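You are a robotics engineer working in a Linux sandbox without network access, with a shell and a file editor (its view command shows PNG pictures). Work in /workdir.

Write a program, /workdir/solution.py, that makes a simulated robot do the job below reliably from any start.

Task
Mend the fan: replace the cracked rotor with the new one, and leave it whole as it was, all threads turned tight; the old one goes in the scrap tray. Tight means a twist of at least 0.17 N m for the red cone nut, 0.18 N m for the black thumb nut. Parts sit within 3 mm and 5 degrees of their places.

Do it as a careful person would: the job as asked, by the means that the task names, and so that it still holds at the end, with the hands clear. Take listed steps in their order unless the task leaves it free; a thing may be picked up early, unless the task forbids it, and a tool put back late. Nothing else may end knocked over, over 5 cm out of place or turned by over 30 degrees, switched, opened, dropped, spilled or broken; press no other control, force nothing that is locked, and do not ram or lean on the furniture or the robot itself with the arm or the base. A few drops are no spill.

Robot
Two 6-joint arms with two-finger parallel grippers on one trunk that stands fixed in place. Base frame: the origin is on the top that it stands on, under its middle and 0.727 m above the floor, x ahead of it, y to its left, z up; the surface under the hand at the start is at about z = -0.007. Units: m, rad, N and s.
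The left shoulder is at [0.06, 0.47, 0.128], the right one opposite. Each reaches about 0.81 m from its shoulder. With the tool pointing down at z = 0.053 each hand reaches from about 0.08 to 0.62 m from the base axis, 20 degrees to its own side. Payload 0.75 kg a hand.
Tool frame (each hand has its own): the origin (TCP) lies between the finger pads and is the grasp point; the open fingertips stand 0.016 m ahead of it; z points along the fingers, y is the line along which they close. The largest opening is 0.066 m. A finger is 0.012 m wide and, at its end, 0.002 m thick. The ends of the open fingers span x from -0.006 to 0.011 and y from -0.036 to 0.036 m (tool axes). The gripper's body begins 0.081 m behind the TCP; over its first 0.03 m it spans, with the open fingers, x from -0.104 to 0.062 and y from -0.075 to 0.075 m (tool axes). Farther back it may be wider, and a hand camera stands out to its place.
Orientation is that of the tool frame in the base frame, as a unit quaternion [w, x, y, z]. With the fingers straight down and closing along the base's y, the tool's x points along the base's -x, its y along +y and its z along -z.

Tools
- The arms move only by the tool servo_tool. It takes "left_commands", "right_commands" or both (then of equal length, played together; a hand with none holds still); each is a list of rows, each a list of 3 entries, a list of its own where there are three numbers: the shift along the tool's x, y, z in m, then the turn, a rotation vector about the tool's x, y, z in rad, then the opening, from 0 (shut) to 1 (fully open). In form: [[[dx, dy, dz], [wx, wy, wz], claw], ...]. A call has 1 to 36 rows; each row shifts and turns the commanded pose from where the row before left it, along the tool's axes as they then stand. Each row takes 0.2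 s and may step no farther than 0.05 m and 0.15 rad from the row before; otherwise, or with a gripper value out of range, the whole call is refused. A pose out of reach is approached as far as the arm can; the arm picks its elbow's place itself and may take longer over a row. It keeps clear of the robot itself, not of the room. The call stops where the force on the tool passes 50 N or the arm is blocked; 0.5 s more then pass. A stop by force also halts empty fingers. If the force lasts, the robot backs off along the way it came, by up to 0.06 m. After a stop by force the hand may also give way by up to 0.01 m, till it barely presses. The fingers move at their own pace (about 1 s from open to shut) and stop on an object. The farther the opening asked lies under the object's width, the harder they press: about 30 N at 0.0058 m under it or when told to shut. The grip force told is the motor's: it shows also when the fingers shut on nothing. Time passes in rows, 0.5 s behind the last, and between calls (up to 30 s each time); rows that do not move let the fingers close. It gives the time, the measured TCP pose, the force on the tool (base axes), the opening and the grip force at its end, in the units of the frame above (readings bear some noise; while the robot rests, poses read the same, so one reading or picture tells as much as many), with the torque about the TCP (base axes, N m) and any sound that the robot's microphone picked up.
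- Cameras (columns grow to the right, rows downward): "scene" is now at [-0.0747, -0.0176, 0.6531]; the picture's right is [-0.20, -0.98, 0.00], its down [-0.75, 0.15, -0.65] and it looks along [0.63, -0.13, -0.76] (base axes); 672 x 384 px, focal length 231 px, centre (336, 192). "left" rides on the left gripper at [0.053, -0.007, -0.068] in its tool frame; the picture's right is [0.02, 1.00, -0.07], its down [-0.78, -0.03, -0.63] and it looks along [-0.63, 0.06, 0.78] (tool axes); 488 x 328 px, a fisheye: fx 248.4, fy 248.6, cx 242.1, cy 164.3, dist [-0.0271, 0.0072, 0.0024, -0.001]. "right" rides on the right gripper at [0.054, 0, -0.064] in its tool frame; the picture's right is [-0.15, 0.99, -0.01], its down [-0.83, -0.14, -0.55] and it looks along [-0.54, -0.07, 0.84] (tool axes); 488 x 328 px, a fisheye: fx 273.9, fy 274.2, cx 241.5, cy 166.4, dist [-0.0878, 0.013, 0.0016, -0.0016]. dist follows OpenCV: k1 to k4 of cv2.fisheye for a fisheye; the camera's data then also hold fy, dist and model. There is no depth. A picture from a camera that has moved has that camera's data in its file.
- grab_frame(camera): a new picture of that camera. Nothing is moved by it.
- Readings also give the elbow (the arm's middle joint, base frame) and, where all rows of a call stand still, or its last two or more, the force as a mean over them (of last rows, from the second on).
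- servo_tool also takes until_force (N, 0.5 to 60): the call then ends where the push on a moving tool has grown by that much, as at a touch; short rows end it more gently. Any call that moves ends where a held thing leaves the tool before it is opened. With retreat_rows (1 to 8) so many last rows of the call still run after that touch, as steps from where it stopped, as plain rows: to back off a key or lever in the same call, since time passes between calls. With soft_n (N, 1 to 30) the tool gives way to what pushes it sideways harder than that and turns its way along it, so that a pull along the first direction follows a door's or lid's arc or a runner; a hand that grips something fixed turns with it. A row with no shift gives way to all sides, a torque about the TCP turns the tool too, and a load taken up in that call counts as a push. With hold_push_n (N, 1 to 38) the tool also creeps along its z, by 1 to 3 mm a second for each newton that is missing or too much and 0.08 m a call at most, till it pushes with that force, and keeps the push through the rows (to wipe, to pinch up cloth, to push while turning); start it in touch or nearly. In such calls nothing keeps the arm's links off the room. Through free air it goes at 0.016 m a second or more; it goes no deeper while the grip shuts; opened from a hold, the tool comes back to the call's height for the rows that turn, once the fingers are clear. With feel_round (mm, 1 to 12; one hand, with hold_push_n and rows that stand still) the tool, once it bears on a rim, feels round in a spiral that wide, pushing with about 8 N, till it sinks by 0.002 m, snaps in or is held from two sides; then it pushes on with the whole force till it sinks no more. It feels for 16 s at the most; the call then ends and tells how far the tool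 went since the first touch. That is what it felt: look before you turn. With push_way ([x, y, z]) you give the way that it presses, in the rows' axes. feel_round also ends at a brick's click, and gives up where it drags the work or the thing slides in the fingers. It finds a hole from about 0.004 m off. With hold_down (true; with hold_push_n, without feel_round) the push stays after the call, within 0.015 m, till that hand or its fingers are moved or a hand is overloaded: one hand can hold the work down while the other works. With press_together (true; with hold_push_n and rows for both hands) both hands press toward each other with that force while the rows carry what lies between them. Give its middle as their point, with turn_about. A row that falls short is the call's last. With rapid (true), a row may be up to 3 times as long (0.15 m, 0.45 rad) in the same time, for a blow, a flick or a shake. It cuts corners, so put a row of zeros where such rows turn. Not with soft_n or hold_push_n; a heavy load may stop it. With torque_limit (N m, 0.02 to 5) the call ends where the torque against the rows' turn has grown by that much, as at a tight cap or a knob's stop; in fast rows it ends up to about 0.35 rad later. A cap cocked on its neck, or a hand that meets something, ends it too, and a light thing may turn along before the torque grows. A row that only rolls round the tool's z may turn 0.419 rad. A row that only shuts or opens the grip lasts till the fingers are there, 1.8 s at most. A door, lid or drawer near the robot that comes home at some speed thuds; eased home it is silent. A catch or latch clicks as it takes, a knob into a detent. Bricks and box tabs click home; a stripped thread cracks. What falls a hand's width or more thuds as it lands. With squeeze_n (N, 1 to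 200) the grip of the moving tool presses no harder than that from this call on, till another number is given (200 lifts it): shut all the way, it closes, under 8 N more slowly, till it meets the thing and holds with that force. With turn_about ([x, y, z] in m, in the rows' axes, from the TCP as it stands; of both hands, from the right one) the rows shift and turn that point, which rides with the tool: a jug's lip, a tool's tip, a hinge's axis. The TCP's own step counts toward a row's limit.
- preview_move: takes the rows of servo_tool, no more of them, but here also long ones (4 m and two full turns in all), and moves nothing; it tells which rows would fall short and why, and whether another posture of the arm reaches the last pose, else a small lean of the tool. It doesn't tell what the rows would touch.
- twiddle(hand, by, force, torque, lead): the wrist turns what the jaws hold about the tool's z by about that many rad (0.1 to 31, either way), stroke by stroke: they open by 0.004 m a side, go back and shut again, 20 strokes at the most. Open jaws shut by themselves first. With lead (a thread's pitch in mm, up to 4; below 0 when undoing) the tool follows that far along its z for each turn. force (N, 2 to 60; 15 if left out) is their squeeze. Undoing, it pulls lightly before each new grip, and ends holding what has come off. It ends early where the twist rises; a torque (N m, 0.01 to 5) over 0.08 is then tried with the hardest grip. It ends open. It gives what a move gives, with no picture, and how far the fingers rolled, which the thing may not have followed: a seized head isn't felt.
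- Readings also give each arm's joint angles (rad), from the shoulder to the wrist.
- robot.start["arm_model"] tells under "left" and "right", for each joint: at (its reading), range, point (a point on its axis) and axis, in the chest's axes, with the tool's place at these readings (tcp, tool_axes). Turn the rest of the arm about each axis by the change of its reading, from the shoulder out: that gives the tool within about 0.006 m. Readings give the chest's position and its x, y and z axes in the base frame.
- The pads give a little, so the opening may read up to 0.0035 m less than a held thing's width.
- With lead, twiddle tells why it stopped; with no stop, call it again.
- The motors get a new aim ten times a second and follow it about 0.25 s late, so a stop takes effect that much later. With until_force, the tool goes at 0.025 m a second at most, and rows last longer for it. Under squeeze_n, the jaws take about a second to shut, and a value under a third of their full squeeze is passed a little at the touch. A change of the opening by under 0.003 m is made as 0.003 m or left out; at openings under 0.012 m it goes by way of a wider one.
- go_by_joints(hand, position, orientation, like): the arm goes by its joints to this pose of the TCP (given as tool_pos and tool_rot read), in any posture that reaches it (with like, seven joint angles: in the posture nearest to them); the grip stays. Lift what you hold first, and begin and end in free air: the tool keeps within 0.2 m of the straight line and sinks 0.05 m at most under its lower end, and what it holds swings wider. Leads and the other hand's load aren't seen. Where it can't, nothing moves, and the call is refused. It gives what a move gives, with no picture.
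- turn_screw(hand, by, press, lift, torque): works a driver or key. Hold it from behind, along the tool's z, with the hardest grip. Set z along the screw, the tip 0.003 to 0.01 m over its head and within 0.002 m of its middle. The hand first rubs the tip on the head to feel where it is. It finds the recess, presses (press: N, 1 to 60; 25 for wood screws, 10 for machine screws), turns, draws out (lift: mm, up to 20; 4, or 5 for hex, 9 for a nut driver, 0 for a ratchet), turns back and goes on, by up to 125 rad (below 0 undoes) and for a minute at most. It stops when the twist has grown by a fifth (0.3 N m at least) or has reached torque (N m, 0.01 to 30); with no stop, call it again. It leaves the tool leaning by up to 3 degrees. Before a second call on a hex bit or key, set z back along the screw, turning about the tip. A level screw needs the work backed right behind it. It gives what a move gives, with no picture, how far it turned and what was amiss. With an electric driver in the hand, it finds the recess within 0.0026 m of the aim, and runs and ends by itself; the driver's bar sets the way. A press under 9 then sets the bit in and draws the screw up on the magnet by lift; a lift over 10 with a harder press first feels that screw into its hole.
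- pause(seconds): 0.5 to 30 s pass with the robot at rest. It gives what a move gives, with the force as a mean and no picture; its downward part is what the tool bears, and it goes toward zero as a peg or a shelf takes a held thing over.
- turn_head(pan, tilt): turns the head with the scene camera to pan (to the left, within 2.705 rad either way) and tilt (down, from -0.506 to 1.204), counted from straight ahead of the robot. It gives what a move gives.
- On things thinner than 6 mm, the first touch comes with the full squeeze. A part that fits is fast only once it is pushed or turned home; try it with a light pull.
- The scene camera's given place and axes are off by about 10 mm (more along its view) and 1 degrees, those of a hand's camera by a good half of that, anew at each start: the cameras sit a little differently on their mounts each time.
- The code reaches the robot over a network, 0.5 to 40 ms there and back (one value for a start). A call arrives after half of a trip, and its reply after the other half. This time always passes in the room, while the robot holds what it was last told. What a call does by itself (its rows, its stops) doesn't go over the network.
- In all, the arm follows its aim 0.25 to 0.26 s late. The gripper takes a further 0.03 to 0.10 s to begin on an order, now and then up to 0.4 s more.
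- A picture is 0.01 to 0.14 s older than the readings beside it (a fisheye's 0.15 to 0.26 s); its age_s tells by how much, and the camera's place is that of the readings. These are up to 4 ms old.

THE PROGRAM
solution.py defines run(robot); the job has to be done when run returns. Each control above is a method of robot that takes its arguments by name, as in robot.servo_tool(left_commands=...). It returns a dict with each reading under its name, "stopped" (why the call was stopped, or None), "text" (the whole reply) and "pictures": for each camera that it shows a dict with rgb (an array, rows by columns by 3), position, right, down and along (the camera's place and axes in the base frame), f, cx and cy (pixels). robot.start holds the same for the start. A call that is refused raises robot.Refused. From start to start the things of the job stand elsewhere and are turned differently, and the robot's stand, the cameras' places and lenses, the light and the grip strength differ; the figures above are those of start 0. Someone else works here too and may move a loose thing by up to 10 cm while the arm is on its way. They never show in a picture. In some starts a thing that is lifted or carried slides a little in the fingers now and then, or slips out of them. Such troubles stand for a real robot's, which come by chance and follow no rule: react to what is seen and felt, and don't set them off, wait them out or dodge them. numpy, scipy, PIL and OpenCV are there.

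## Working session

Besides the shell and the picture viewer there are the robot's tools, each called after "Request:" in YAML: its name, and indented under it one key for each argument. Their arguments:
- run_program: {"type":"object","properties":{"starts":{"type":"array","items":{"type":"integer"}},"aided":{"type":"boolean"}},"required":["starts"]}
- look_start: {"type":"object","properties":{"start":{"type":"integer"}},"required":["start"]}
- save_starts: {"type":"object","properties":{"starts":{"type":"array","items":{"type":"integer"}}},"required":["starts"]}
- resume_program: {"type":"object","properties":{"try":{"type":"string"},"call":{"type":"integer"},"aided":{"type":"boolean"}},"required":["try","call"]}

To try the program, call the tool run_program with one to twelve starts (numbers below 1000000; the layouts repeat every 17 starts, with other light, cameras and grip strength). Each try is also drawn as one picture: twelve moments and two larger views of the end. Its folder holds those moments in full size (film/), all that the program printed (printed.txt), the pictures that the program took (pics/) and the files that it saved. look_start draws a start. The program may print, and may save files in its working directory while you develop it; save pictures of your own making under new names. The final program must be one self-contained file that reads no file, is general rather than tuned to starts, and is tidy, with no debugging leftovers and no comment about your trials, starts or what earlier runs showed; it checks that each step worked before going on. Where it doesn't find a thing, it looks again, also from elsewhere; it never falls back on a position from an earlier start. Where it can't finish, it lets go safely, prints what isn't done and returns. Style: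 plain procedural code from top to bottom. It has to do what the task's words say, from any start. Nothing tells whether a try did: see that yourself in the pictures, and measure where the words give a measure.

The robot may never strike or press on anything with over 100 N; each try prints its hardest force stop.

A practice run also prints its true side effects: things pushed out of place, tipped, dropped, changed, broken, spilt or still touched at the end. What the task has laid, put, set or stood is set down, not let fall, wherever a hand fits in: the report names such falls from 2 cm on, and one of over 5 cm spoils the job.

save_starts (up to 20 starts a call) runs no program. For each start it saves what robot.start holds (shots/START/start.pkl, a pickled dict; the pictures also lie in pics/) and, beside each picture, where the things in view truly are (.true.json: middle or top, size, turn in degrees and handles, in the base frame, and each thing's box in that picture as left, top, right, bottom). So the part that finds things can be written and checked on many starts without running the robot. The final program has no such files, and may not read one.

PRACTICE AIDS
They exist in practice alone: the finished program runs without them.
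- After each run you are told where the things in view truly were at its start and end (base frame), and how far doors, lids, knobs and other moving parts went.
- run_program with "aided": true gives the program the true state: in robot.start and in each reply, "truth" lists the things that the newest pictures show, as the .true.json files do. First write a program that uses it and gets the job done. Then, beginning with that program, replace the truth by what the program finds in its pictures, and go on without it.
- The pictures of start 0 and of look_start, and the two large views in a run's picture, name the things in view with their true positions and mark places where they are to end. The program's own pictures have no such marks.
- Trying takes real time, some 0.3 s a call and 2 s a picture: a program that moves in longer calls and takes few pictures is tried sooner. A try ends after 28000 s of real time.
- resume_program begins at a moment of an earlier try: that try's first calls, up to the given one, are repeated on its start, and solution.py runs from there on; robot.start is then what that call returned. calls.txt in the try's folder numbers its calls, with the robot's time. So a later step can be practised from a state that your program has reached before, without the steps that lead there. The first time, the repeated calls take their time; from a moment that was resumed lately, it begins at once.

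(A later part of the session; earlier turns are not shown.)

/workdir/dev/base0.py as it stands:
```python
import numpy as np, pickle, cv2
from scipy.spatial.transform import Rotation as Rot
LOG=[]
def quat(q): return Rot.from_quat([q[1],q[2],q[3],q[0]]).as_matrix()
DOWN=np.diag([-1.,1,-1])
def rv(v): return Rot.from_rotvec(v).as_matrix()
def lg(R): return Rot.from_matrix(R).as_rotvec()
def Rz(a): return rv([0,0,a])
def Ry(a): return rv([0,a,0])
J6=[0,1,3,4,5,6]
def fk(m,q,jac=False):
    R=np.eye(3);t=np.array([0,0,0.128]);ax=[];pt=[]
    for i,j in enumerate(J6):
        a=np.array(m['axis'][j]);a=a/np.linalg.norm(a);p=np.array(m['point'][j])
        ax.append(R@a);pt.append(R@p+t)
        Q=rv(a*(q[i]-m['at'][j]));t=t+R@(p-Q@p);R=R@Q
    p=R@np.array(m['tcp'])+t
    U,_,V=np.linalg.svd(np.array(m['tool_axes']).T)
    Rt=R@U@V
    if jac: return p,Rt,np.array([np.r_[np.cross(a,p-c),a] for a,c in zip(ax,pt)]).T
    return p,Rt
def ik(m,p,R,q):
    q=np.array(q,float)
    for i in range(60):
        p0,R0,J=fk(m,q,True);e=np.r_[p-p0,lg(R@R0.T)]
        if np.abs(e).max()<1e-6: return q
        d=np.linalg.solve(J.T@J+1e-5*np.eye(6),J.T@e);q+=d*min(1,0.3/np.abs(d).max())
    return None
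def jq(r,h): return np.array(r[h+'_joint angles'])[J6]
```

```bash
cd /workdir/dev && cat p4_handle.py
```

```text
def track_fan(view, shift=0.002, swing=0.02, start=None):
    """Measure anew where the fan stands and where the hand is. Tells whether the view shows it there."""
    cal, drift = state["cal"].copy(), np.zeros(len(SPREAD))
    drift[FAN], drift[ARM[view["name"]]][9:12] = (shift, shift, 0.0, swing, 0.0), 0.0005
    if start is not None:
        cal[FAN][[0, 1, 3]] = *start[0][:2], bearing(start[1][:, 0])
    cal, covariance, marks = fit_outline([view], bench_outline, cal, state["covariance"] + np.diag(drift ** 2),
                                         (12, 8, 5, 3, 2))
    sides = [share(side) for side in marks[0][:PLATE_POINTS].reshape(4, -1)]
    DBG("track", view["n"], start is not None, np.round(sides, 2), share(marks[0][:PLATE_POINTS], 20), np.nansum(marks[0][:PLATE_POINTS]), share(marks[0][PLATE_POINTS:]), MM(cal[FAN] - state["cal"][FAN]), MM(true_pose(view["name"], view["joints"], cal)[0] - true_pose(view["name"], view["joints"])[0]), TT("exhaust fan frame"))
    both_ways = min(max(sides[::2]), max(sides[1::2])) > 0.55
    if share(marks[0][:PLATE_POINTS], 20) < 0.55 or (shift > 0.002 and not both_ways):
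        return False
    state["cal"], state["covariance"] = cal, covariance
    return True


def without(view, name, pose):
    """The view with this part blanked out."""
    clear = view["clear"].copy()
    middle = pixels_of(view, pose[0] + pose[1][:, 2] * PARTS[name]["tips"])
    for pixel in pixels_of(view, part_outline(view, name, pose)[:, :3]):
        cv2.line(clear, middle.astype(int).tolist(), pixel.astype(int).tolist(), 0, 16)
    return dict(view, clear=clear)


# ---------------------------------------------------------------- handling the parts

def rest_place(hand):
    return np.array([0.27, 0.36 * SIDE[hand], 0.24])


def safe_height():
    return fan_centre()[2] + 0.075 * size()


def rise(hand):
    at, axes = tool(hand)
    if at[2] < safe_height() - 0.008:
        move(hand, np.r_[at[:2], safe_height()], axes, step=0.015, learn=0)


def park(hand):
    rise(hand)
    move(hand, rest_place(hand), attitude(-0.5 * SIDE[hand]), step=0.04)
    reset_aim(hand)


def travel(hand, place, turn):
    """Go to a pose; unless it is close by, pass over everything on the board."""
    at, axes = tool(hand)
    if length((place - at)[:2]) > 0.015 or length(rot_vector(axes.T @ turn)) > 0.4:
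        rise(hand)
        if place[2] < safe_height() - 0.008:
            move(hand, within_reach(hand, np.r_[place[:2], safe_height()], turn), turn)
    move(hand, place, turn, step=np.clip(length(place - tool(hand)[0]) / 4, 0.005, 0.025), rest=1)


def look_at(hand, place, height=0.0, swing=0.0):
    """A view of a place from this far above the safe height."""
    yaw, eye = outward(hand, place) + swing, np.r_[place[:2], safe_height() + height]
    eye -= heading(yaw) * 0.3 * max(0.0, eye[2] - place[2] - 0.08)
    travel(hand, within_reach(hand, eye, attitude(yaw)), attitude(yaw))
    return check_hold(hand) if hand in state["held"] else take_view(hand)


LOOKS = ((0.0, 0.0), (0.06, 0.9), (0.06, -0.9), (0.08, 2.2), (0.08, -2.2))


def locate_fan(hand):
    for height, swing in LOOKS[:3]:
        view = look_at(hand, fan_centre(), height, swing)
        if track_fan(view, 0.005, 0.05):
            return
        pose = search(view, "fan", (fan_centre() - UP * PLATE_HEIGHT * size(), spin(fan_yaw())), 0.11)
        if pose is not None and track_fan(view, 0.01, 0.1, pose):
            return
    raise Trouble("the fan is not in sight")


def find_loose(view, name, span):
    """Update the pose of a part that lies about. Tells whether the view shows it."""
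    place, turn = state["loose"][name]
    if span > 0.05:
        place, turn = np.r_[place[:2], ground(place)], spin(bearing(turn[:, 0]))
    askew = name in ROTORS + ("guard",) and view["name"] != "scene"
    pose = find_part(view, name, (place, turn), span, 25 * span, *((0.005, 0.1) if askew else (0.001, 0.005)), least=0.6)
    DBG("loose", name, view["n"], pose and MM(pose[0]), pose and MM(pose[0][2] - board_height()), pose and np.degrees(pose[1][:2, 2]), TP(name, pose))
    if pose is not None:
        state["loose"][name] = pose
    return pose is not None


def locate(hand, name):
    """Find a part that lies about: where it last was, else around there, else anywhere."""
    for _ in range(2):
        for height, swing in LOOKS:
            view = look_at(hand, state["loose"][name][0], height, swing)
            if find_loose(view, name, 0.02) or find_loose(view, name, 0.13 + height):
                return
        park(hand)
        find_loose(take_view("scene"), name, 0.35)
    raise Trouble("the %s is not in sight" % name)


def grasp_pose(hand, name, pose, above=0.0):
    """The tool's pose on a part; on the guard, the camera has an ear to either side."""
    place, turn = pose
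    yaw = outward(hand, place)
    if name == "guard":
        yaw += wrap(bearing(turn[:, 1]) - yaw, np.pi)
    return (place + turn[:, 2] * (PARTS[name]["tips"] * size() + TIP + above),
            rot(np.cross(UP, turn[:, 2])) @ attitude(yaw))


def open_for(hand, name, then=()):
    set_jaws(hand, min(PARTS[name]["width"] * size() + 0.018, 0.06 * size()), then)


def has_width(hand, name):
    return abs(width(hand) - PARTS[name]["width"] * size()) < 0.003


def grip(hand, name, then=()):
    set_jaws(hand, 0.0, then)
    DBG("grip", name, MM(width(hand) - PARTS[name]["width"] * size()), wrench(hand))
    if not has_width(hand, name):
        raise Trouble("the %s hand missed the %s" % (hand, name))


def note_held(hand, name, pose):
    place, turn = tool(hand)
    state["held"][hand] = name, (pose[0] - place) @ turn * [1, 0, 1], turn.T @ pose[1]
    state["loose"].pop(name, None)


def held_pose(hand):
    (place, turn), (_, offset, axes) = tool(hand), state["held"][hand]
    return place + turn @ offset, turn @ axes


def check_hold(hand):
    """Measure how the part sits in the fingers now. Returns the view with the part blanked out."""
    (name, offset, axes), view = state["held"][hand], take_view(hand)
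    if not has_width(hand, name):
        raise Trouble("the %s slipped" % name)
    place, turn, _ = true_pose(hand, view["joints"])
    fits, spread = [], np.array([0.001, 0.0003, 0.001, 0.003, 0.01, 0.02])
    for slide in np.array([[0, 0, 0], [0, 0, 3], [0, 0, 7], [5, 0, 0], [-5, 0, 0], [0, 0, -4], [5, 0, 5], [-5, 0, 5]]):
        pose = place + turn @ (offset + slide / 1000), turn @ axes
        if fits:
            pose = search(view, name, pose, 0.002, 0.5) or pose
        fits.append(fit_part(view, name, pose, spread * (4 if fits else 1), (12, 8, 5, 3, 2), turn))
        if fits[-1][1] > 0.7:
            break
    pose, quality = max(fits, key=lambda fit: fit[1])
    DBG("hold", name, len(fits), quality, MM((pose[0] - place) @ turn), "was", MM(offset), np.degrees((turn.T @ pose[1])[:2, 2]), TP(name, pose))
    if quality > 0.45:
        state["held"][hand] = name, (pose[0] - place) @ turn, turn.T @ pose[1]
    return without(view, name, held_pose(hand))


def tool_for(hand, pose, above=0.0):
    """The tool's pose that brings the held part to this pose, with the wrist rolled the least."""
    name, offset, axes = state["held"][hand]
    turn, sides = pose[1] @ axes.T, PARTS[name]["sides"]
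    rolled = wrap(outward(hand, pose[0]) - bearing(-turn[:, 0]))
    turn = spin(rolled - wrap(rolled, 2 * np.pi / sides) if sides else rolled) @ turn
    return pose[0] - turn @ offset + UP * above, turn


def fetch(hand, name):
    """Pick up a part that lies about."""
    open_for(hand, name)
    for _ in range(4):
        locate(hand, name)
        travel(hand, *grasp_pose(hand, name, state["loose"][name], 0.035))
        before = state["loose"][name][0]
        if find_loose(take_view(hand), name, 0.012) and length(state["loose"][name][0] - before) < 0.012:
            pose = state["loose"][name]
            lower(hand, *grasp_pose(hand, name, pose), within=0.001, height=0.0012)
            grip(hand, name)
            note_held(hand, name, pose)
            return
    raise Trouble("the %s doesn't stay where it was seen" % name)


def let_go(hand):
    """Open the hand and draw it up off the part."""
    open_for(hand, state["held"].pop(hand)[0])
    at, axes = tool(hand)
    move(hand, at - axes[:, 2] * 0.035, axes, step=0.01, rest=1, learn=0)


def rest_on(hand, pose):
    """Bring the held part down till it rests in this pose."""
    travel(hand, *tool_for(hand, pose, 0.03))
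    check_hold(hand)
    lower(hand, *tool_for(hand, pose, 0.003), within=0.002)
    move(hand, *tool_for(hand, pose, -0.003), step=0.004, learn=0)
    DBG("down", MM(held_pose(hand)[0] - pose[0]), wrench(hand))


def put_down(hand, pose):
    """Set the held part down and see that it lies there."""
    rest_on(hand, pose)
    hold = state["held"][hand]
    name = hold[0]
    state["loose"][name] = held_pose(hand)
    let_go(hand)
    if find_loose(take_view(hand), name, 0.02):
        return
    set_jaws(hand, 0.0)
    if has_width(hand, name):
        state["held"][hand] = hold
        del state["loose"][name]
        raise Trouble("the %s clings to a finger" % name)
    open_for(hand, name)
    locate(hand, name)


def room_at(name, points):
    """By how much a part at these points would be clear of the fan and the other parts."""
    needed = max(PARTS[name]["radius"] * size(), 0.035)
    gaps = [length((points - place)[..., :2]) - 0.115 * size() - max(needed, 0.075)
            for place in np.linspace(fan_centre(), work_place(), 5)]
    for other, (place, turn) in state["loose"].items():
        if other != name:
            distance = np.linalg.norm(((points - place) @ turn)[..., :2], 6 if other == "tray" else 2, -1)
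            gaps.append(distance - PARTS[other]["radius"] * size() - needed)
    return np.min(gaps, axis=0)


def free_spot(hand, name, wish):
    """The place next to the wished one where the part lies flat and clear of all else."""
    points, radius = grid(0.2, 0.005) + wish, PARTS[name]["radius"] * size()
    inside, reach = inside_board(points), length((points - shoulder(hand))[:, :2])
    room = room_at(name, points)
    cost = length(points - wish) + 10 * np.maximum(0.015 - room, 0) + 0.5 * (room < 0.005) + 0.2 * (inside < 0)
    cost += (inside < max(0.025, 0.5 * radius)) & (inside > -0.02 - radius)
    cost += (points[:, 0] + radius > state["cal"][BOARD][0] + 0.165) | (inside < 0) & (np.abs(points[:, 1]) > 0.25)
    cost += (reach < 0.18) | (reach > 0.52)
    spot = points[cost.argmin()]
    return np.r_[spot[:2], ground(spot)]
```

```bash
cd /workdir/dev && cat p5_job.py x9.py dbg.py
```

```text
# ---------------------------------------------------------------- the fan as a whole

def work_place():
    """Where both hands reach the fan."""
    middle = state["cal"][BOARD][0]
    return np.array([np.clip(0.30, middle - 0.058, middle + 0.058), 0.02, fan_centre()[2]])


def hub_pose(swing, above=0.0):
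    """The tool's pose on the guard's hub, with each finger midway between two spokes."""
    yaw = outward("left", fan_centre()) - swing / 2
    turn = attitude(yaw + wrap(fan_yaw() + np.pi / 8 - yaw, np.pi / 4))
    return fan_centre() + UP * (PARTS["hub"]["tips"] * size() + TIP + above) - turn[:, 0] * FINGER_MIDDLE, turn


def walk_fan(shift, swing):
    """The fan is too heavy to lift and tips when dragged, so twist it to and fro as it slides."""
    hand = "left"
    travel(hand, *hub_pose(swing, 0.04))
    if not track_fan(take_view(hand)):
        return
    lower(hand, *hub_pose(swing, 0.012), within=0.001)
    at, axes = hub_pose(swing)
    lower(hand, at, axes, within=0.0015, height=0.0015)
    grip(hand, "hub")
    count = int(length(shift) / 0.007 + abs(swing) / 0.5) + 1
    path = [joints(hand)]
    for i, part in enumerate(np.minimum(np.arange(1, count + 5) / count, 1.0)):
        turn = spin(swing * part + 0.1 * min(3, count + 3 - i) * (-1) ** i) @ axes
        path.append(solve_joints(hand, at + shift * part + (axes - turn)[:, 0] * FINGER_MIDDLE, turn, q=path[-1]))
        if path[-1] is None:
            raise Trouble("the fan's way is out of reach")
    try:
        follow(hand, path[1:], learn=0)
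    finally:
        now, now_axes = tool(hand)
        state["cal"][FAN][[0, 1, 3]] += *(now - at)[:2], bearing((now_axes @ axes.T)[:, 0])
    open_for(hand, "hub")


def shift_fan(place, yaw):
    release_fan()
    open_for("left", "hub")
    for within in (0.008, 0.008, 0.012, 0.016, 0.025):
        locate_fan("left")
        shift, swing = (place - fan_centre()) * [1, 1, 0], wrap(yaw - fan_yaw())
        DBG("fan off", MM(shift), MM(swing))
        if length(shift) < within and abs(swing) < 8 * within:
            return
        walk_fan(shift, swing)
    raise Trouble("the fan doesn't get to its place")


def hold_fan():
    """Press the fan onto the board with the right hand, which leans clear of the left one."""
    if state["holding"]:
        return
    hand = "right"
    locate_fan("left")
    aside = fan_centre() + [0.0, 0.1, 0.1]
    move("left", aside, attitude(outward("left", aside)))
    spot = fan_centre() + heading(fan_yaw() - np.pi / 4) * 0.108 * size()
    turn = attitude(outward(hand, spot) + 0.3, 1.08) @ spin(np.pi / 2)
    place = spot - turn[:, 2] * TIP
    set_jaws(hand, 0.0)
    swing_to(hand, solve_joints(hand, place + UP * 0.07 - turn[:, 2] * 0.04, turn))
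    state["holding"] = True
    move(hand, place + UP * 0.025, turn)
    move(hand, place + UP * 0.004, turn, step=0.008)
    DBG("hold fan", MM(tool(hand)[0] - place), wrench(hand), joints(hand))
    servo(hand, still(10), hold_push_n=6, hold_down=True, push_way=(turn.T @ -UP).tolist())
    DBG("held fan", MM(tool(hand)[0] - place), wrench(hand), extra(state["reading"]))
    if length(tool(hand)[0] - place) > 0.015:
        raise Trouble("the right hand missed the fan's corner")


def release_fan():
    if state["holding"]:
        hand = "right"
        servo(hand, [(tool(hand)[1].T @ UP * 0.02, np.zeros(3))] * 4)
        swing_to(hand, solve_joints(hand, rest_place(hand), attitude(0.5)))
        state["holding"] = False


# ---------------------------------------------------------------- threads

def regrip(name, place, way):
    """Open, roll the wrist back for a stroke this way (1 tightens) and centre it on the nut as seen."""
    hand = "left"
    open_for(hand, name, roll(joints(hand)[5] - way * STROKE / 2) + still(1))
    pose = find_part(take_view(hand), name, (place, np.eye(3)), 0.012, height=0.0005, tilt=0.002, least=0.35)
    DBG("nut", name, pose and MM(pose[0] - seat(name)[0]), pose and MM(tool(hand)[0] - grasp_pose(hand, name, pose)[0]), TP(name, pose))
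    if pose is None:
        raise Trouble("the %s is not in sight" % name)
    turn = attitude(bearing(-tool(hand)[1][:, 0]))
    settle(hand, grasp_pose(hand, name, (pose[0], np.eye(3)), 0.0015)[0], turn, within=0.0015, height=0.0025)
    return pose[0]


def unscrew(name):
    """Turn a nut till it is seen to rise, then on past the end of its thread. Returns its pose."""
    place, strokes_left = seat(name)[0], 6
    for _ in range(18):
        place = regrip(name, place, -1)
        if not strokes_left:
            return place, np.eye(3)
        risen = place[2] - seat(name)[0][2]
        strokes_left -= risen > 0.002
        grip("left", name, roll(-STROKE, -LEAD * (risen < 0.005)))
        place = place + UP * np.clip(PARTS[name]["thread"] - risen, 0.0, LEAD)
    raise Trouble("the %s doesn't come off its thread" % name)


def nip_up(hand):
    """Go on turning in small steps. Tells whether the twist, less the wrist's friction, shows a tight nut."""
    twists = [0.0, 0.0, twist(hand)]
    while twists[-1] < 0.5 and len(twists) < 18 and joints(hand)[5] > -2.95:
        servo(hand, roll(np.clip((0.55 - twists[-1]) / 8, 0.015, 0.06)))
        twists.append(twist(hand))
    DBG("nip", twists, joints(hand)[5])
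    return twists[-1] >= 0.5 or np.mean(twists[-3:]) - WRIST_FRICTION > TIGHT


def screw_on(name):
    """Turn a nut down till it is tight on its seat."""
    hand = "left"
    place = seat(name)[0] + UP * PARTS[name]["thread"]
    for _ in range(16):
        place = regrip(name, place - UP * LEAD, 1)
        gap = place[2] - seat(name)[0][2]
        grip(hand, name)
        reading = servo(hand, roll(STROKE - 0.3, LEAD, 0.41 if gap > 0.002 else 0.15), torque_limit=0.12)
        DBG("stroke", twist(hand), joints(hand)[5], wrench(hand), extra(reading))
        if (reading["stopped"] or twist(hand) > 0.25) and nip_up(hand):
            if gap > 0.0035:
                raise Trouble("the %s binds before it is home" % name)
            return
    raise Trouble("the %s doesn't get tight" % name)


# ---------------------------------------------------------------- the steps of the job

def begin(the_robot):
    global robot
    robot = the_robot
    start = robot.start
    state.clear()
    state.update(reading=start, model=start["arm_model"], chest=np.array(start["chest position"]),
                 cal=np.zeros(len(SPREAD)), covariance=np.diag(SPREAD ** 2),
                 claw={}, aim={}, lag={}, given_mount={}, loose={}, held={}, holding=False)
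    for hand in HANDS:
        state["claw"][hand], state["lag"][hand] = 1.0, SAG + np.outer([-1, 1], PLAY)
        state["aim"][hand] = read_pose(hand, joints(hand) + lag(hand, joints(hand)))[:2]
        place, turn, _ = read_pose(hand, np.array(start["arm_model"][hand]["at"])[JOINTS])
        eye, axes = given_pose(start["pictures"][hand])
        state["given_mount"][hand] = turn.T @ (eye - place), turn.T @ axes
    state["mount"] = dict(state["given_mount"])


def check_cameras():
    for hand in HANDS:
        park(hand)
    for hand in HANDS:
        calibrate_mount(hand)


def survey():
    """Find the board, the fan, the new rotor and the tray, and calibrate both arms on the fan."""
    for hand in HANDS:
        park(hand)
    for head in (None, (0.0, 1.0), (0.25, 0.85), (-0.25, 1.1)):
        if head:
            state["reading"] = robot.turn_head(pan=head[0], tilt=head[1])
        state["cal"] = np.zeros(len(SPREAD))
        scene = take_view("scene")
        if find_bench(scene):
            break
    else:
        raise Trouble("the fan is not in sight")
    views = calibrate_arm("left")
    park("left")
    calibrate_arm("right")
    supports = []
    for _ in range(2):
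        state["cal"][FAN][3] = wrap(fan_yaw() + np.pi / 2 - WORK_YAW, np.pi) + WORK_YAW
        supports.append((sum(edge_support(view, edge_grain(view, 1.5), part_outline(view, name, seat(name)), np.zeros((1, 3)))[0]
                             for view in views for name in THUMB_NUTS), fan_yaw()))
    state["cal"][FAN][3] = max(supports)[1]
    state["home"] = fan_centre(), fan_yaw()
    DBG("diagonal", supports)
    for name in ("new rotor", "tray"):
        state["loose"][name] = np.r_[state["cal"][BOARD][:2] - [0.0, 0.2], board_height()], np.eye(3)
        find_loose(scene, name, 0.35)


def make_room():
    """Lay the new rotor aside if it is in the way of the fan."""
    hand, name = "right", "new rotor"
    if hand not in state["held"]:
        locate(hand, name)
        if room_at(name, state["loose"][name][0]) < 0:
            fetch(hand, name)
    if hand in state["held"]:
        place, turn = held_pose(hand)
        put_down(hand, (free_spot(hand, name, place), spin(bearing(turn[:, 0]))))
    park(hand)


def bring_fan():
    shift_fan(work_place(), WORK_YAW)


def return_fan():
    shift_fan(*state["home"])


def reach_for(hand, name):
    """Put the open fingers round a part that sits on the fan."""
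    open_for(hand, name)
    travel(hand, *grasp_pose(hand, name, seat(name), 0.04))
    if not track_fan(take_view(hand)):
        locate_fan(hand)
        travel(hand, *grasp_pose(hand, name, seat(name), 0.04))
    lower(hand, *grasp_pose(hand, name, seat(name), PARTS[name]["thread"] / 3), within=0.001, height=0.0012)


def take_off(hand, name):
    """Free a part from the fan and lift it clear of its pin."""
    reach_for(hand, name)
    if PARTS[name]["thread"]:
        pose = unscrew(name)
        settle(hand, grasp_pose(hand, name, pose)[0], attitude(bearing(-tool(hand)[1][:, 0])), 0.001, 0.0012)
    else:
        pose = name in ROTORS and find_part(take_view(hand), name, seat(name), 0.003) or seat(name)
    grip(hand, name)
    at, axes = tool(hand)
    note_held(hand, name, pose)
    move(hand, at + UP * 0.02, axes, step=0.005, learn=0)
    DBG("pull", MM(tool(hand)[0] - at), wrench(hand))
    if tool(hand)[0][2] - at[2] < 0.009 or state["reading"][hand + "_wrist_force"][2] < -9:
        move(hand, at, axes, step=0.005, learn=0)
        let_go(hand)
        raise Trouble("the %s is still fast" % name)
    rise(hand)
    reset_aim(hand)


def lay_aside(name):
    """Take a part off and set it on the board; the cone nut, which is needed first, stays in the hand."""
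    hand = "left"
    if name in state["loose"]:
        fetch(hand, name)
    elif hand not in state["held"]:
        hold_fan()
        take_off(hand, name)
    spot = free_spot(hand, name, np.array([state["cal"][BOARD][0], 0.0, 0.0]) + ASIDE[name])
    (rest_on if name == "cone nut" else put_down)(hand, (spot, spin(outward(hand, spot) + np.pi / 2)))


def scrap_old_rotor():
    hand, name = "right", "old rotor"
    release_fan()
    if hand not in state["held"]:
        open_for(hand, name)
        locate(hand, "tray")
        (fetch if name in state["loose"] else take_off)(hand, name)
    travel(hand, *tool_for(hand, state["loose"]["tray"], 0.04))
    if fit_part(check_hold(hand), "tray", state["loose"]["tray"], [0.001] * 3 + [0.005] * 3, (4, 3, 2))[1] < 0.7:
        locate(hand, "tray")
    place, turn = state["loose"]["tray"]
    put_down(hand, (place + UP * TRAY_FLOOR * size(), turn))
    locate(hand, "tray")
    if length(state["loose"][name][0] - state["loose"]["tray"][0]) > 0.015:
        raise Trouble("the old rotor is not in the tray")


def sink(hand, place, turn, heights):
    """Go down through these heights over a place, feeling round where the part bears on its pin's rim."""
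    for height in heights:
        if tool(hand)[0][2] - place[2] < height + 0.001:
            continue
        move(hand, place + UP * height, turn, step=0.003, learn=0)
        DBG("slide", MM(height), MM(tool(hand)[0] - place), wrench(hand))
        before = tool(hand)[0][2]
        if before - place[2] > height + 0.005:
            servo(hand, still(5), hold_push_n=5, feel_round=4)
            DBG("felt", MM(tool(hand)[0] - place), wrench(hand), extra(state["reading"]))
            state["aim"][hand] = read_pose(hand, joints(hand))[:2]
            if tool(hand)[0][2] > before - 0.0025:
                return False
    return True


def slide_on(hand, name):
    """Lead the held part onto its pin, as far as it goes without turning."""
    entry, rest = PARTS[name]["entry"] * size(), PARTS[name]["thread"]
    heights = np.linspace(entry, rest - 0.002, int((entry - rest) / 0.008) + 2)[1:]
    for aside in [np.zeros(3)] + [heading(angle) * 0.0015 for angle in np.arange(5) * 0.8 * np.pi]:
        for above in (0.025, 0.009):
            travel(hand, *tool_for(hand, seat(name), entry + above))
            if aside.any() and above > 0.01:
                reset_aim(hand)
            track_fan(check_hold(hand))
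        place, turn = tool_for(hand, seat(name))
        move(hand, place + aside + UP * (entry + 0.003), turn, step=0.003)
        settle(hand, place + aside + UP * (entry + 0.003), turn, within=0.0005, height=0.0015)
        if sink(hand, place + aside, turn, heights):
            return
    raise Trouble("the %s doesn't go onto its pin" % name)


def check_seated(hand, name):
    for above in (0.0, 0.03):
        if above:
            move(hand, tool(hand)[0] + UP * above, tool(hand)[1], rest=1)
        view = take_view(hand)
        track_fan(view)
        place, turn = seat(name)
        pose = find_part(view, name, (place, turn), 0.005, height=0.003, tilt=0.002 if PARTS[name]["thread"] else 0.05)
        DBG("seated", name, pose and MM(pose[0] - place), pose and np.degrees(pose[1][:2, 2]), pose and np.degrees(wrap(bearing(turn.T @ pose[1][:, 0]), np.pi)), TP(name, pose))
        if pose is not None and length(pose[0] - place) < 0.003 and length(pose[1][:2, 2]) < 0.05:
            if name != "guard" or abs(pose[1][:, 0] @ turn[:, 1]) < 0.03:
                return
    raise Trouble("the %s is not on its seat" % name)


def fit(name):
    hand = "right" if name in ROTORS else "left"
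    if hand == "left":
        if not state["holding"]:
            park("right")
        hold_fan()
    if name in state["loose"]:
        fetch(hand, name)
    elif hand not in state["held"]:
        take_off(hand, name)
    slide_on(hand, name)
    del state["held"][hand]
    if PARTS[name]["thread"]:
        screw_on(name)
    note_held(hand, name, seat(name))
    let_go(hand)
    reset_aim(hand)
    check_seated(hand, name)


def clear_hands():
    release_fan()
    for hand in HANDS:
        park(hand)


def recover():
    """After a mishap: note what was lost, open empty hands and lift both clear."""
    release_fan()
    for hand in HANDS:
        if hand in state["held"] and not has_width(hand, state["held"][hand][0]):
            place = held_pose(hand)[0]
            state["loose"][state["held"].pop(hand)[0]] = np.r_[place[:2], ground(place)], np.eye(3)
        if hand not in state["held"]:
            set_jaws(hand, width(hand) + 0.012 * (state["claw"][hand] == 0))
        rise(hand)
        reset_aim(hand)


STEPS = [
    ("checking the hands' cameras", check_cameras),
    ("finding the fan", survey),
    ("making room for the fan", make_room),
    ("bringing the fan within reach of both hands", bring_fan),
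    ("taking off the near thumb nut", lay_aside, "near thumb nut"),
    ("taking off the far thumb nut", lay_aside, "far thumb nut"),
    ("taking off the guard", lay_aside, "guard"),
    ("taking off the cone nut", lay_aside, "cone nut"),
    ("putting the old rotor in the scrap tray", scrap_old_rotor),
    ("fitting the new rotor", fit, "new rotor"),
    ("tightening the cone nut", fit, "cone nut"),
    ("fitting the guard", fit, "guard"),
    ("tightening the far thumb nut", fit, "far thumb nut"),
    ("tightening the near thumb nut", fit, "near thumb nut"),
    ("putting the fan back", return_fan),
    ("clearing the hands", clear_hands),
]


def run(r):
    first = START(r)
    for i, (what, step, *args) in enumerate(STEPS):
        if first <= i < LAST:
            for attempt in range(3):
                try:
                    if attempt: recover()
                    state['step'] = i; CHECK(what); step(*args); break
                except (Trouble, r.Refused) as t:
                    DBG('TROUBLE', what, t); print(len(LOG) + BASE[0], what, ':', t)
            else: return
    state['step'] = LAST; CHECK('end')
# ---- development only
import pickle, os, time, traceback
np.set_printoptions(precision=4, suppress=True, linewidth=220, legacy='1.25')
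LOG = []; CK = {}; VIEWS = []
def DBG(*a): print('[%d %.0fs]' % (len(LOG) + BASE[0], state["reading"].get("time_s", 0)), *[round(float(x), 4) if isinstance(x, (float, np.floating)) else x for x in a], file=OUT, flush=True)
OUT = open('dbg.txt', 'w')
BASE = [0]
class Spy:
    def __init__(s, r): s._r = r; s.start = r.start; s.Refused = r.Refused
    def __getattr__(s, n):
        f = getattr(s._r, n)
        def g(**k):
            r = f(**k); LOG.append((n, k, {a: b for a, b in r.items() if a != 'pictures'}))
            if r.get('truth') and n == 'grab_frame': state['truth'] = r['truth']
            return r
        return g
def extra(r):
    skip = ('time_s', 'left_', 'right_', 'chest', 'head pan', 'left joints', 'right joints')
    return ' | '.join(l for l in r['text'].split('\n') if not l.startswith(skip))
def CHECK(name):
    CK[len(LOG) + BASE[0]] = pickle.dumps(state); DBG('CHECK', name)
_take = take_view
def take_view(name, *a, **k):
    v = _take(name, *a, **k)
    v['n'] = len(LOG) + BASE[0]
    VIEWS.append((dict({a: b for a, b in v.items() if a not in ('image', 'clear')}, clear=v['clear'].astype(np.uint8), truth=LOG[-1][2].get('truth')), pickle.dumps({a: b for a, b in state.items() if a != 'reading'}), {a: b for a, b in state['reading'].items() if a != 'pictures'}))
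    return v
def TRUTH(name, near=None):
    c = [t for t in state.get('truth') or robot.start.get('truth') or [] if t['name'] == name and 'centre' in t]
    if near is not None: c.sort(key=lambda t: length(np.array(t['centre']) - near))
    return c[0] if c else None
def TT(name, near=None):
    t = TRUTH(name, near); return t and (t['centre'], t['yaw'], t['tilt'])
def RESUME(r, run, call):
    global robot
    robot = r; state.update(pickle.loads(pickle.load(open('/workdir/runs/%s/ck.pkl' % run, 'rb'))[call])); state['reading'] = r.start; BASE[0] = call
def wrench(hand):
    r = state['reading']; return 'F%s T%.2f' % (r[hand + '_wrist_force'], tool(hand)[1][:, 2] @ r[hand + '_ft_torque'])
_run = run
def run(r):
    t0 = time.time()
    try: _run(Spy(r))
    except Exception: print(traceback.format_exc())
    DBG('real', round(time.time() - t0), 'cpu', round(time.process_time()))
    pickle.dump(LOG, open('log.pkl', 'wb')); pickle.dump(CK, open('ck.pkl', 'wb')); pickle.dump(VIEWS, open('views.pkl', 'wb')); pickle.dump(FITS, open('fits.pkl', 'wb'))
def MM(v): return np.round(np.array(v) * 1e3, 1)

VERB = [0]
def FOLLOW(hand, path, ways, aims):
    if VERB[0]: DBG('   way', np.round(ways[-1], 1), 'lag', MM(aims[-1] - joints(hand)).round(0), 'err', MM(path[-1] - joints(hand)).round(0))
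FITS = []
def FIT(views, kind, outline_of, change, marks):
    DBG('fit', kind, views[-1]['n'], MM(change), round(share(np.hstack(marks), 24), 2))
    FITS.append((views[-1]['n'], kind, trace(views[-1], outline_of(views[-1], change))[0], marks[-1]))
TNAME = {'near thumb nut': 'black thumb nut', 'far thumb nut': 'black thumb nut', 'cone nut': 'red cone nut', 'guard': 'wire guard', 'old rotor': 'cracked rotor', 'new rotor': 'new rotor', 'tray': 'scrap tray'}
def TP(name, pose): return TT(TNAME[name], pose[0] if pose else tool('left')[0])
def START(r):
    if not FROM: begin(r); return 0
    RESUME(r, *FROM); return state['step']
```

```bash
cd /workdir/dev && cat d.sh tr.py ed.py lib.py mate.py; ls ../runs | tail -15; W=170 ./d.sh 020_start8 300 420 | grep -v ' fit ' | head -90
```

```text
#!/bin/bash
# d.sh run from to [exclude regex]
awk -v a=$2 -v b=$3 '{n=substr($1,2)+0} n>=a && n<=b' /workdir/runs/$1/dbg.txt | grep -Ev "${4:- search | fit }" | sed 's/  */ /g; s/thumb nut/tn/; s/\(\.[0-9][0-9]\)[0-9][0-9]\b/\1/g' | cut -c1-${W:-150}
# tr.py run from to name : truth of a thing over calls
import pickle,sys,numpy as np
L=pickle.load(open(f'../runs/{sys.argv[1]}/log.pkl','rb'));N=len(open(f'../runs/{sys.argv[1]}/calls.txt').read().strip().split('\n'));base=N-len(L)
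h=sys.argv[5] if len(sys.argv)>5 else 'left'
for i in range(int(sys.argv[2]),int(sys.argv[3])+1):
    n,k,r=L[i-base-1]
    if n=='grab_frame': continue
    p=np.array(r[h+'_tool_pos']);T=[t for t in r.get('truth') or [] if sys.argv[4] in t['name'] and 'centre' in t];T.sort(key=lambda t:np.linalg.norm(t['centre']-p))
    c=k.get(h+'_commands')
    print(i,len(c) if c else n,c and (np.sum([x[0] for x in c],0)*1e3).round(0).astype(int).tolist(),c and round(sum(x[1][2] for x in c),1),(p*1e3).round(0).astype(int).tolist(),'F',np.round(r[h+'_wrist_force']).astype(int).tolist(),r[h+'_ft_torque'][2],'w',r[h+'_gripper_width'],T and (T[0]['centre'],T[0]['yaw'],T[0]['tilt']),(r['stopped'] or '')[:50],*[l for l in r['text'].split('\n') if l.startswith('heard')])
def sub(f,a,b,n=1):
    s=open(f).read()
    assert s.count(a)>=1,(f,a)
    assert n==0 or s.count(a)==n,(f,a,s.count(a))
    open(f,'w').write(s.replace(a,b))
def fn(f,name,new):
    import re
    s=open(f).read();i=s.index('def %s('%name);m=re.search(r'\n\n\n',s[i:])
    j=i+m.start() if m else len(s)
    open(f,'w').write(s[:i]+new.strip('\n')+s[j:] if new.strip() else s[:i]+s[j+3:])
import pickle,sys,os,glob
src=''.join(open(f).read() for f in os.environ.get('PARTS',' '.join(sorted(glob.glob('p[0-9]_*.py')))).split())
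exec(src)
from vis0 import dots,tile
np.set_printoptions(precision=1,suppress=True,linewidth=200,legacy='1.25')
def DBG(*a): print(*a)
def MM(v): return np.round(np.array(v)*1e3,1)
def load_views(run): return pickle.load(open(f'../runs/{run}/views.pkl','rb'))
def use(entry):
    v,st,rd=entry;state.update(pickle.loads(st));state['reading']=rd
    return dict(v,image=v['rgb'].astype(np.float32),clear=v['clear'].astype(np.float32))
def pick_view(V,n): return use(min(V,key=lambda x:abs(x[0]['n']-n)))

def FIT(views,kind,outline_of,change,marks): state['lastfit']=(trace(views[-1],outline_of(views[-1],change))[0],marks[-1]);DBG('fit',kind,MM(change),round(share(np.hstack(marks),24),2))
def FOLLOW(*a): pass
def CHECK(*a): pass
import json
def shot(s):
    class Rb:
        start=pickle.load(open(f'../shots/{s}/start.pkl','rb'))
        def grab_frame(camera): return Rb.start
    begin(Rb);T=sum([json.load(open(f))['things'] for n in (s,s%17,s%17+17) for f in glob.glob(f'../shots/{n}/pics/*.true.json')],[])
    return lambda n:[t for t in T if t['name']==n and 'centre' in t][0] if any(t['name']==n and 'centre' in t for t in T) else dict(centre=[0,0,0],yaw=0,size=[0],foot_top_z=[0])
def TT(*a): return ''
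def TP(*a): return ''
import sys,re,glob,pickle,numpy as np,collections
for d in sorted(sum([glob.glob(f'../runs/{a}*') for a in sys.argv[1:]],[])):
    out=[];cur=None
    for l in open(d+'/dbg.txt'):
        if 'CHECK' in l:
            cur=l.split('CHECK')[1].split()
            if cur[0] in('fitting','tightening'): out.append(' '+cur[2]+':')
        elif ' felt ' in l: out.append('F' if 'sank' in l else 'f')
        elif ' slide ' in l: out.append('.')
        elif 'TROUBLE' in l: out.append('!')
    print(d[8:],''.join(out))
019_start11
019_start15
019_start7
020_start10
020_start11
020_start12
020_start13
020_start14
020_start15
020_start16
020_start18
020_start20
020_start21
020_start7
020_start8
[304 559s] hold old rotor 1 0.78 [-0.3 0.2 31.4] was [ 0.5 -0. 31.2] [-0.14 -0.10] ([0.407, -0.221, 0.058], -75.0, 1)
[306 560s] hold old rotor 1 0.81 [-0.2 0.2 31.5] was [-0.3 0.2 31.4] [-0.30 -0.03] ([0.406, -0.222, 0.054], -74.0, 1)
[308 563s] settle 0 [ 0.3 -0.5 -0. ] [ 0.9 -0.8 1.3]
[309 564s] down [ 0.9 0.1 -1. ] F[-0.5, -0.1, 3.6] T-0.09
[312 567s] loose old rotor 312 [ 407.3 -214.9 8.9] 2.6 [-0.04 -0.11] ([0.407, -0.221, 0.022], -73.0, 0)
[315 572s] loose tray 315 [ 408.3 -215.4 5.4] -0.9 [-0.361 0.17] ([0.404, -0.219, 0.017], -92.0, 0)
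[315 572s] CHECK fitting the new rotor
[318 577s] loose new rotor 318 [112.5 -86. -2.7] -9.0 [ 0.06 -0.19] ([0.109, -0.089, 0.009], 179.0, 0)
[321 581s] loose new rotor 321 [112.6 -85.8 -3.1] -9.4 [ 0.03 -0.16] ([0.109, -0.089, 0.009], 179.0, 0)
[324 585s] settle 1 [ 0.9 0.1 -0.3] [-0.5 0.3 0.4]
[325 587s] grip new rotor 0.0 F[-0.1, -1.0, 0.0] T0.06
[329 594s] hold new rotor 8 0.47 [ 5.4 1. 30. ] was [ 0.5 0. 30.4] [0.64 0.947 ] ([0.284, 0.018, 0.114], 173.0, 22)
[329 594s] track 329 False [0.74 1. 1. 0. ] 0.85 30.0 0.77 [ 0.1 -0.7 -0.1 8.7 -0. ] [-0.3 -0.1 -0.3] ([0.291, 0.02, 0.051], -18.0, 0)
[331 598s] hold new rotor 8 0.44 [ 5.8 0.9 29.8] was [ 5.4 1. 30. ] [0.15 0.97] ([0.289, 0.022, 0.104], 177.0, 23)
[331 598s] track 331 False [0.95 1. 1. 0. ] 0.98 58.0 0.73 [-0.1 0.3 -0. 0.1 -0.1] [-0. -0.2 0.1] ([0.291, 0.02, 0.051], -18.0, 0)
[333 602s] settle 1 [ 0.1 -0.4 0.1] [3.9 3.1 2.9]
[334 604s] slide 30.2 [-0.2 1.5 29.8] F[1.0, 2.6, 0.7] T0.06
[335 606s] slide 22.2 [-0.1 1.1 26.9] F[2.7, 6.3, 8.3] T0.00
[336 607s] slide 14.1 [-0.2 1. 26.9] F[-2.5, -6.2, 10.8] T0.00
[337 624s] felt [-0.5 0.7 27.1] F[2.7, 11.3, 7.1] T0.08 the right tool went since the first touch: [-0.00, -0.00, 0.00]
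[340 627s] hold new rotor 8 0.52 [ 9.9 1.4 27.2] was [ 5.4 1. 30. ] [1.37 0.654 ] ([0.297, 0.017, 0.122], 177.0, 22)
[340 627s] track 340 False [0.25 0.62 1. 0. ] 0.8 16.0 0.68 [ 0.2 -1.3 -0. 6.7 0.1] [-0.2 -0.4 -0.3] ([0.29, 0.019, 0.051], -18.0, 0)
[342 631s] hold new rotor 8 0.47 [12.7 1.3 30.1] was [ 9.9 1.4 27.2] [2.90 1.09] ([0.29, 0.025, 0.093], 178.0, 24)
[342 631s] track 342 False [0.89 1. 1. 0. ] 0.96 53.0 0.76 [-0.3 -0. -0. -7. 0.1] [-0. -0.5 0.5] ([0.29, 0.019, 0.051], -18.0, 0)
[346 637s] settle 3 [ 0.2 0.2 -0.6] [2.5 0.6 0.2]
[347 639s] slide 30.2 [ 0.1 1.9 34.3] F[-0.6, 0.2, 0.6] T0.01
[348 641s] slide 22.2 [ 0.2 2.3 34.1] F[1.9, 4.7, 5.9] T0.00
[349 655s] felt [ 4.7 -6.3 37.7] F[-3.9, -5.9, 1.4] T-0.04 the right tool went since the first touch: [0.00, -0.00, 0.00]
[352 658s] hold new rotor 8 0.53 [18.2 0.9 29.5] was [12.7 1.3 30.1] [5.07 0.53] ([0.29, 0.031, 0.125], 175.0, 28)
[352 658s] track 352 False [0.62 0.88 0.25 0. ] 0.68 17.0 0.74 [ 0.5 -1.3 0.6 1.5 1.2] [-1.8 -1.4 -1.4] ([0.29, 0.019, 0.051], -18.0, 0)
[352 658s] TROUBLE fitting the new rotor a move is out of the right arm's reach
[354 663s] TROUBLE fitting the new rotor a move is out of the right arm's reach
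[355 664s] TROUBLE fitting the new rotor a move is out of the right arm's reach
[355 664s] real 1310 cpu 31
```

```bash
cd /workdir/dev && W=170 ./d.sh 020_start14 290 420 | head -70
```

```text
[290 540s] settle 0 [-1.2 1.3 1.2] [-2.9 -2.2 3. ]
[291 541s] down [ 0.1 0.1 -0.8] F[0.4, -0.9, 3.7] T0.05
[291 541s] CHECK putting the old rotor in the scrap tray
[296 549s] loose tray 296 [ 355.8 -267.5 6. ] -2.4 [-0.07 0.15] ([0.358, -0.267, 0.018], 158.0, 0)
[300 556s] track 300 False [0.88 0.97 1. 0. ] 0.98 50.0 0.43 [-0.7 -0.9 -0.2 1.7 0.4] [-0.2 -0.2 0.2] ([0.302, 0.023, 0.052], -25.0, 0)
[306 564s] settle 4 [-0.1 0.8 -0.7] [-3.6 -0.8 3. ]
[308 566s] grip old rotor 0.6 F[1.1, 1.6, -0.9] T0.00
[309 568s] pull [ 0.4 -0.7 16. ] F[3.7, 5.3, -0.3] T-0.01
[314 576s] hold old rotor 1 0.85 [ 2.1 0.3 29.9] was [ 1.7 -0. 30. ] [0.01 0.23] ([0.361, -0.268, 0.059], -21.0, 0)
[317 580s] hold old rotor 1 0.84 [ 2.2 0.4 29.9] was [ 2.1 0.3 29.9] [-0.193 0.16] ([0.338, -0.282, 0.142], -57.0, 0)
[317 580s] loose tray 317 None None None ([0.358, -0.267, 0.018], 158.0, 0)
[317 580s] loose tray 317 None None None ([0.358, -0.267, 0.018], 158.0, 0)
[319 584s] hold old rotor 1 0.89 [ 2.1 0.3 30.1] was [ 2.2 0.4 29.9] [0.04 0.22] ([0.357, -0.309, 0.204], -6.0, 0)
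[319 584s] loose tray 319 None None None ([0.358, -0.267, 0.018], 158.0, 0)
[319 584s] loose tray 319 None None None ([0.358, -0.267, 0.018], 158.0, 0)
[321 588s] hold old rotor 1 0.89 [ 2.2 0.3 29.9] was [ 2.1 0.3 30.1] [-0.18 0.21] ([0.315, -0.256, 0.204], -109.0, 0)
[321 588s] loose tray 321 None None None ([0.358, -0.267, 0.018], 158.0, 0)
[321 588s] loose tray 321 [519.9 -80.9 -1. ] -9.2 [0.01 0.02] ([0.358, -0.267, 0.018], 158.0, 0)
[322 592s] TROUBLE putting the old rotor in the scrap tray a move is out of the right arm's reach
[325 596s] CHECK putting the old rotor in the scrap tray
[326 598s] TROUBLE putting the old rotor in the scrap tray a move is out of the right arm's reach
[328 599s] CHECK putting the old rotor in the scrap tray
[329 600s] TROUBLE putting the old rotor in the scrap tray a move is out of the right arm's reach
[329 600s] real 1173 cpu 25
```

```bash
cd /workdir/dev && python3 tr.py 020_start8 322 355 "new rotor" right | cut -c1-190; cat show.py; cat fits.py; cat vis0.py | head -40
```

```text
322 5 [0, 1, 26] -0.0 [116, -89, 38] F [1, 1, 0] 0.03 w 0.0619 ([0.109, -0.089, 0.009], 179.0, 0) 
323 5 [0, 1, 10] -0.0 [115, -90, 27] F [0, -2, -1] -0.01 w 0.0619 ([0.109, -0.089, 0.009], 179.0, 0) 
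324 3 [0, 0, 0] -0.0 [116, -88, 27] F [2, -2, 0] 0.06 w 0.0619 ([0.109, -0.089, 0.009], 179.0, 0) 
325 1 [0, 0, 0] 0.0 [115, -88, 27] F [0, -1, 0] -0.06 w 0.0437 ([0.11, -0.089, 0.009], 179.0, 0) 
326 11 [-2, -3, -135] 0.0 [115, -88, 161] F [0, -1, -2] -0.03 w 0.0437 ([0.108, -0.091, 0.143], -178.0, 22) 
327 11 [-150, -140, -1] 0.2 [290, 20, 163] F [-2, -5, -2] 0.03 w 0.0437 ([0.285, 0.018, 0.146], 174.0, 22) 
328 8 [0, 0, 28] 0.0 [289, 20, 132] F [-3, -7, -3] -0.02 w 0.0437 ([0.284, 0.018, 0.114], 173.0, 22) 
330 7 [-5, -2, 15] -0.1 [294, 24, 121] F [-5, -10, -3] -0.1 w 0.0434 ([0.289, 0.022, 0.104], 177.0, 23) 
332 6 [0, 0, 7] -0.0 [293, 26, 110] F [-1, -3, -2] -0.03 w 0.0434 ([0.288, 0.023, 0.093], 177.0, 23) 
333 3 [0, 0, 1] 0.0 [294, 24, 112] F [-5, -8, -2] -0.01 w 0.0434 ([0.289, 0.022, 0.094], 177.0, 23) 
334 6 [0, 0, 11] -0.0 [294, 26, 100] F [1, 3, 1] -0.06 w 0.0434 ([0.289, 0.024, 0.083], 177.0, 23) 
335 5 [0, 0, 8] -0.0 [294, 26, 97] F [3, 6, 8] 0.0 w 0.0434 ([0.289, 0.023, 0.08], 177.0, 22) 
336 7 [0, 0, 8] -0.0 [294, 26, 97] F [-2, -6, 11] 0.0 w 0.0434 ([0.289, 0.023, 0.08], 177.0, 22) 
337 5 [0, 0, 0] 0.0 [294, 25, 97] F [3, 11, 7] -0.08 w 0.0434 ([0.289, 0.023, 0.08], 178.0, 21) 
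338 8 [-2, -1, -50] 0.0 [301, 19, 139] F [-2, -4, -2] -0.1 w 0.0434 ([0.296, 0.016, 0.122], 177.0, 23) 
339 go_by_joints None None [301, 20, 139] F [3, 6, 2] 0.0 w 0.0434 ([0.296, 0.017, 0.122], 177.0, 22) 
341 8 [-8, 8, 24] -0.0 [294, 28, 110] F [1, 4, 0] -0.03 w 0.0434 ([0.29, 0.025, 0.093], 178.0, 24) 
343 4 [-4, -2, 2] 0.1 [300, 31, 113] F [-4, -10, -2] -0.05 w 0.0434 ([0.295, 0.028, 0.096], 175.0, 25) 
344 3 [0, 1, 1] -0.0 [298, 33, 104] F [3, 6, 0] 0.0 w 0.0434 ([0.293, 0.03, 0.087], 175.0, 25) 
345 3 [0, 0, -3] 0.0 [298, 33, 109] F [5, 10, 1] -0.06 w 0.0434 ([0.293, 0.03, 0.092], 175.0, 25) 
346 3 [0, 0, 0] 0.0 [298, 33, 110] F [-1, -4, -2] -0.02 w 0.0434 ([0.294, 0.03, 0.093], 175.0, 25) 
347 6 [-1, 0, 9] -0.0 [298, 34, 104] F [-1, 0, 1] -0.01 w 0.0434 ([0.293, 0.031, 0.087], 175.0, 24) 
348 7 [0, 0, 8] -0.0 [299, 35, 104] F [2, 5, 6] 0.0 w 0.0434 ([0.294, 0.032, 0.086], 175.0, 24) 
349 5 [0, 0, 0] 0.0 [303, 26, 107] F [-4, -6, 1] 0.04 w 0.0434 ([0.298, 0.023, 0.09], 175.0, 26) 
350 8 [-4, 7, -45] 0.0 [295, 34, 138] F [3, 5, 1] -0.04 w 0.0434 ([0.29, 0.031, 0.121], 175.0, 28) 
351 go_by_joints None None [295, 33, 141] F [-2, -4, 0] -0.03 w 0.0434 ([0.29, 0.031, 0.125], 175.0, 28) 
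353 servo_tool None None [295, 33, 141] F [-1, -4, 1] -0.02 w 0.0434 ([0.291, 0.031, 0.125], 175.0, 28) 
354 go_by_joints None None [295, 33, 141] F [-2, -3, 0] -0.04 w 0.0434 ([0.291, 0.031, 0.125], 175.0, 28) 
355 go_by_joints None None [295, 33, 141] F [-2, -3, 0] -0.04 w 0.0434 ([0.291, 0.031, 0.125], 175.0, 28) 
import sys,pickle,cv2,numpy as np
from vis0 import tile
V=pickle.load(open(f'../runs/{sys.argv[1]}/views.pkl','rb'))
print([(v['n'],v['name'][0]) for v,_,_ in V]) if len(sys.argv)<3 else 0
ims=[]
for n in sys.argv[2:]:
    v=min(V,key=lambda x:abs(x[0]['n']-int(n)))[0];im=v['rgb'][...,::-1]
    im=im[20:348,92:580] if v['name']=='scene' else im[::-1,::-1]
    im=(255*(im/255.)**0.75).astype(np.uint8).copy();cv2.putText(im,str(v['n']),(5,20),0,.6,(0,255,255),2);ims.append(im)
if ims: cv2.imwrite('../pics/a.png',tile(ims,min(len(ims),3 if len(ims) in(3,5,6,9) else 4)))
import sys,pickle,cv2,glob,numpy as np
from vis0 import tile
ims=[];C={}
for a in sys.argv[1:]:
    if '_' in a: run=glob.glob(f'../runs/{a}')[0];V=pickle.load(open(f'{run}/views.pkl','rb'));F=pickle.load(open(f'{run}/fits.pkl','rb'));continue
    n=int(a);v=min(V,key=lambda e:abs(e[0]['n']-n))[0];f=[x for x in F if x[0]==v['n']][-1];px,m=f[2],f[3]
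    ok=np.isfinite(m) if np.isfinite(m).any() else m!=9;c=(px[ok].min(0)+px[ok].max(0))/2;h=int(np.ptp(px[ok],axis=0).max()*.62)+10;s=200/h
    M=np.array([[-s,0,200+s*c[0]],[0,-s,200+s*c[1]]]);im=cv2.warpAffine((255*(v['rgb'][...,::-1]/255.)**0.6).astype(np.uint8),M,(400,400),flags=cv2.INTER_CUBIC)
    for p,k in zip(px@M[:,:2].T+M[:,2],m):
        if np.isfinite(k): cv2.circle(im,(int(round(p[0])),int(round(p[1]))),1,(0,255,0) if k else (0,0,255),-1)
    cv2.putText(im,str(v['n']),(5,20),0,.6,(0,255,255),2);ims.append(im)
cv2.imwrite('../pics/a.png',tile(ims,min(4,len(ims))))
from base0 import *
def proj(pic,Pc):
    Pc=np.asarray(Pc,float);r=np.hypot(Pc[...,0],Pc[...,1])+1e-12
    if 'dist' in pic:
        t=np.arctan2(r,Pc[...,2]);k=pic['dist'];t2=t*t
        s=t*(1+t2*(k[0]+t2*(k[1]+t2*(k[2]+t2*k[3]))))/r
    else: s=1/Pc[...,2]
    return np.stack([pic['cx']+pic['f']*s*Pc[...,0],pic['cy']+pic.get('fy',pic['f'])*s*Pc[...,1]],-1)
def campose(pic):
    U,_,V=np.linalg.svd(np.array([pic['right'],pic['down'],pic['along']]).T);return np.array(pic['position']),U@V
def dots(im,uv,col,z=1,r=1):
    for u in uv:
        if np.all(np.abs(u)<3000): cv2.circle(im,(int((u[0]+.5)*z*16-8),int((u[1]+.5)*z*16-8)),int(r*16),col,-1,cv2.LINE_AA,4)
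def tile(ims,n):
    ims=list(ims)
    while len(ims)%n: ims.append(ims[0]*0)
    return np.vstack([np.hstack(ims[i:i+n]) for i in range(0,len(ims),n)])
from scipy.optimize import least_squares
from scipy import ndimage as ndi
def rays(pic,uv):
    uv=np.asarray(uv,float);x=(uv[...,0]-pic['cx'])/pic['f'];y=(uv[...,1]-pic['cy'])/pic.get('fy',pic['f'])
    d=np.hypot(x,y)+1e-12
    if 'dist' in pic:
        k=pic['dist'];t=d.copy()
        for i in range(12): t2=t*t;t=d/(1+t2*(k[0]+t2*(k[1]+t2*(k[2]+t2*k[3]))))
    else: t=np.arctan(d)
    return np.stack([np.sin(t)*x/d,np.sin(t)*y/d,np.cos(t)],-1)
def samp(im,uv):
    uv=uv.astype(np.float32);return cv2.remap(im,uv[...,0],uv[...,1],cv2.INTER_LINEAR,borderMode=cv2.BORDER_REPLICATE)
def pics_of(run):
    L=pickle.load(open(f'../runs/{run}/log.pkl','rb'));out=[];last=L[0]
    for r in L[1:]:
        if 'left_tool_pos' in r: last=r
        for c,p in r.get('pictures',{}).items(): out.append((c,p,last))
    return L[0],out
```

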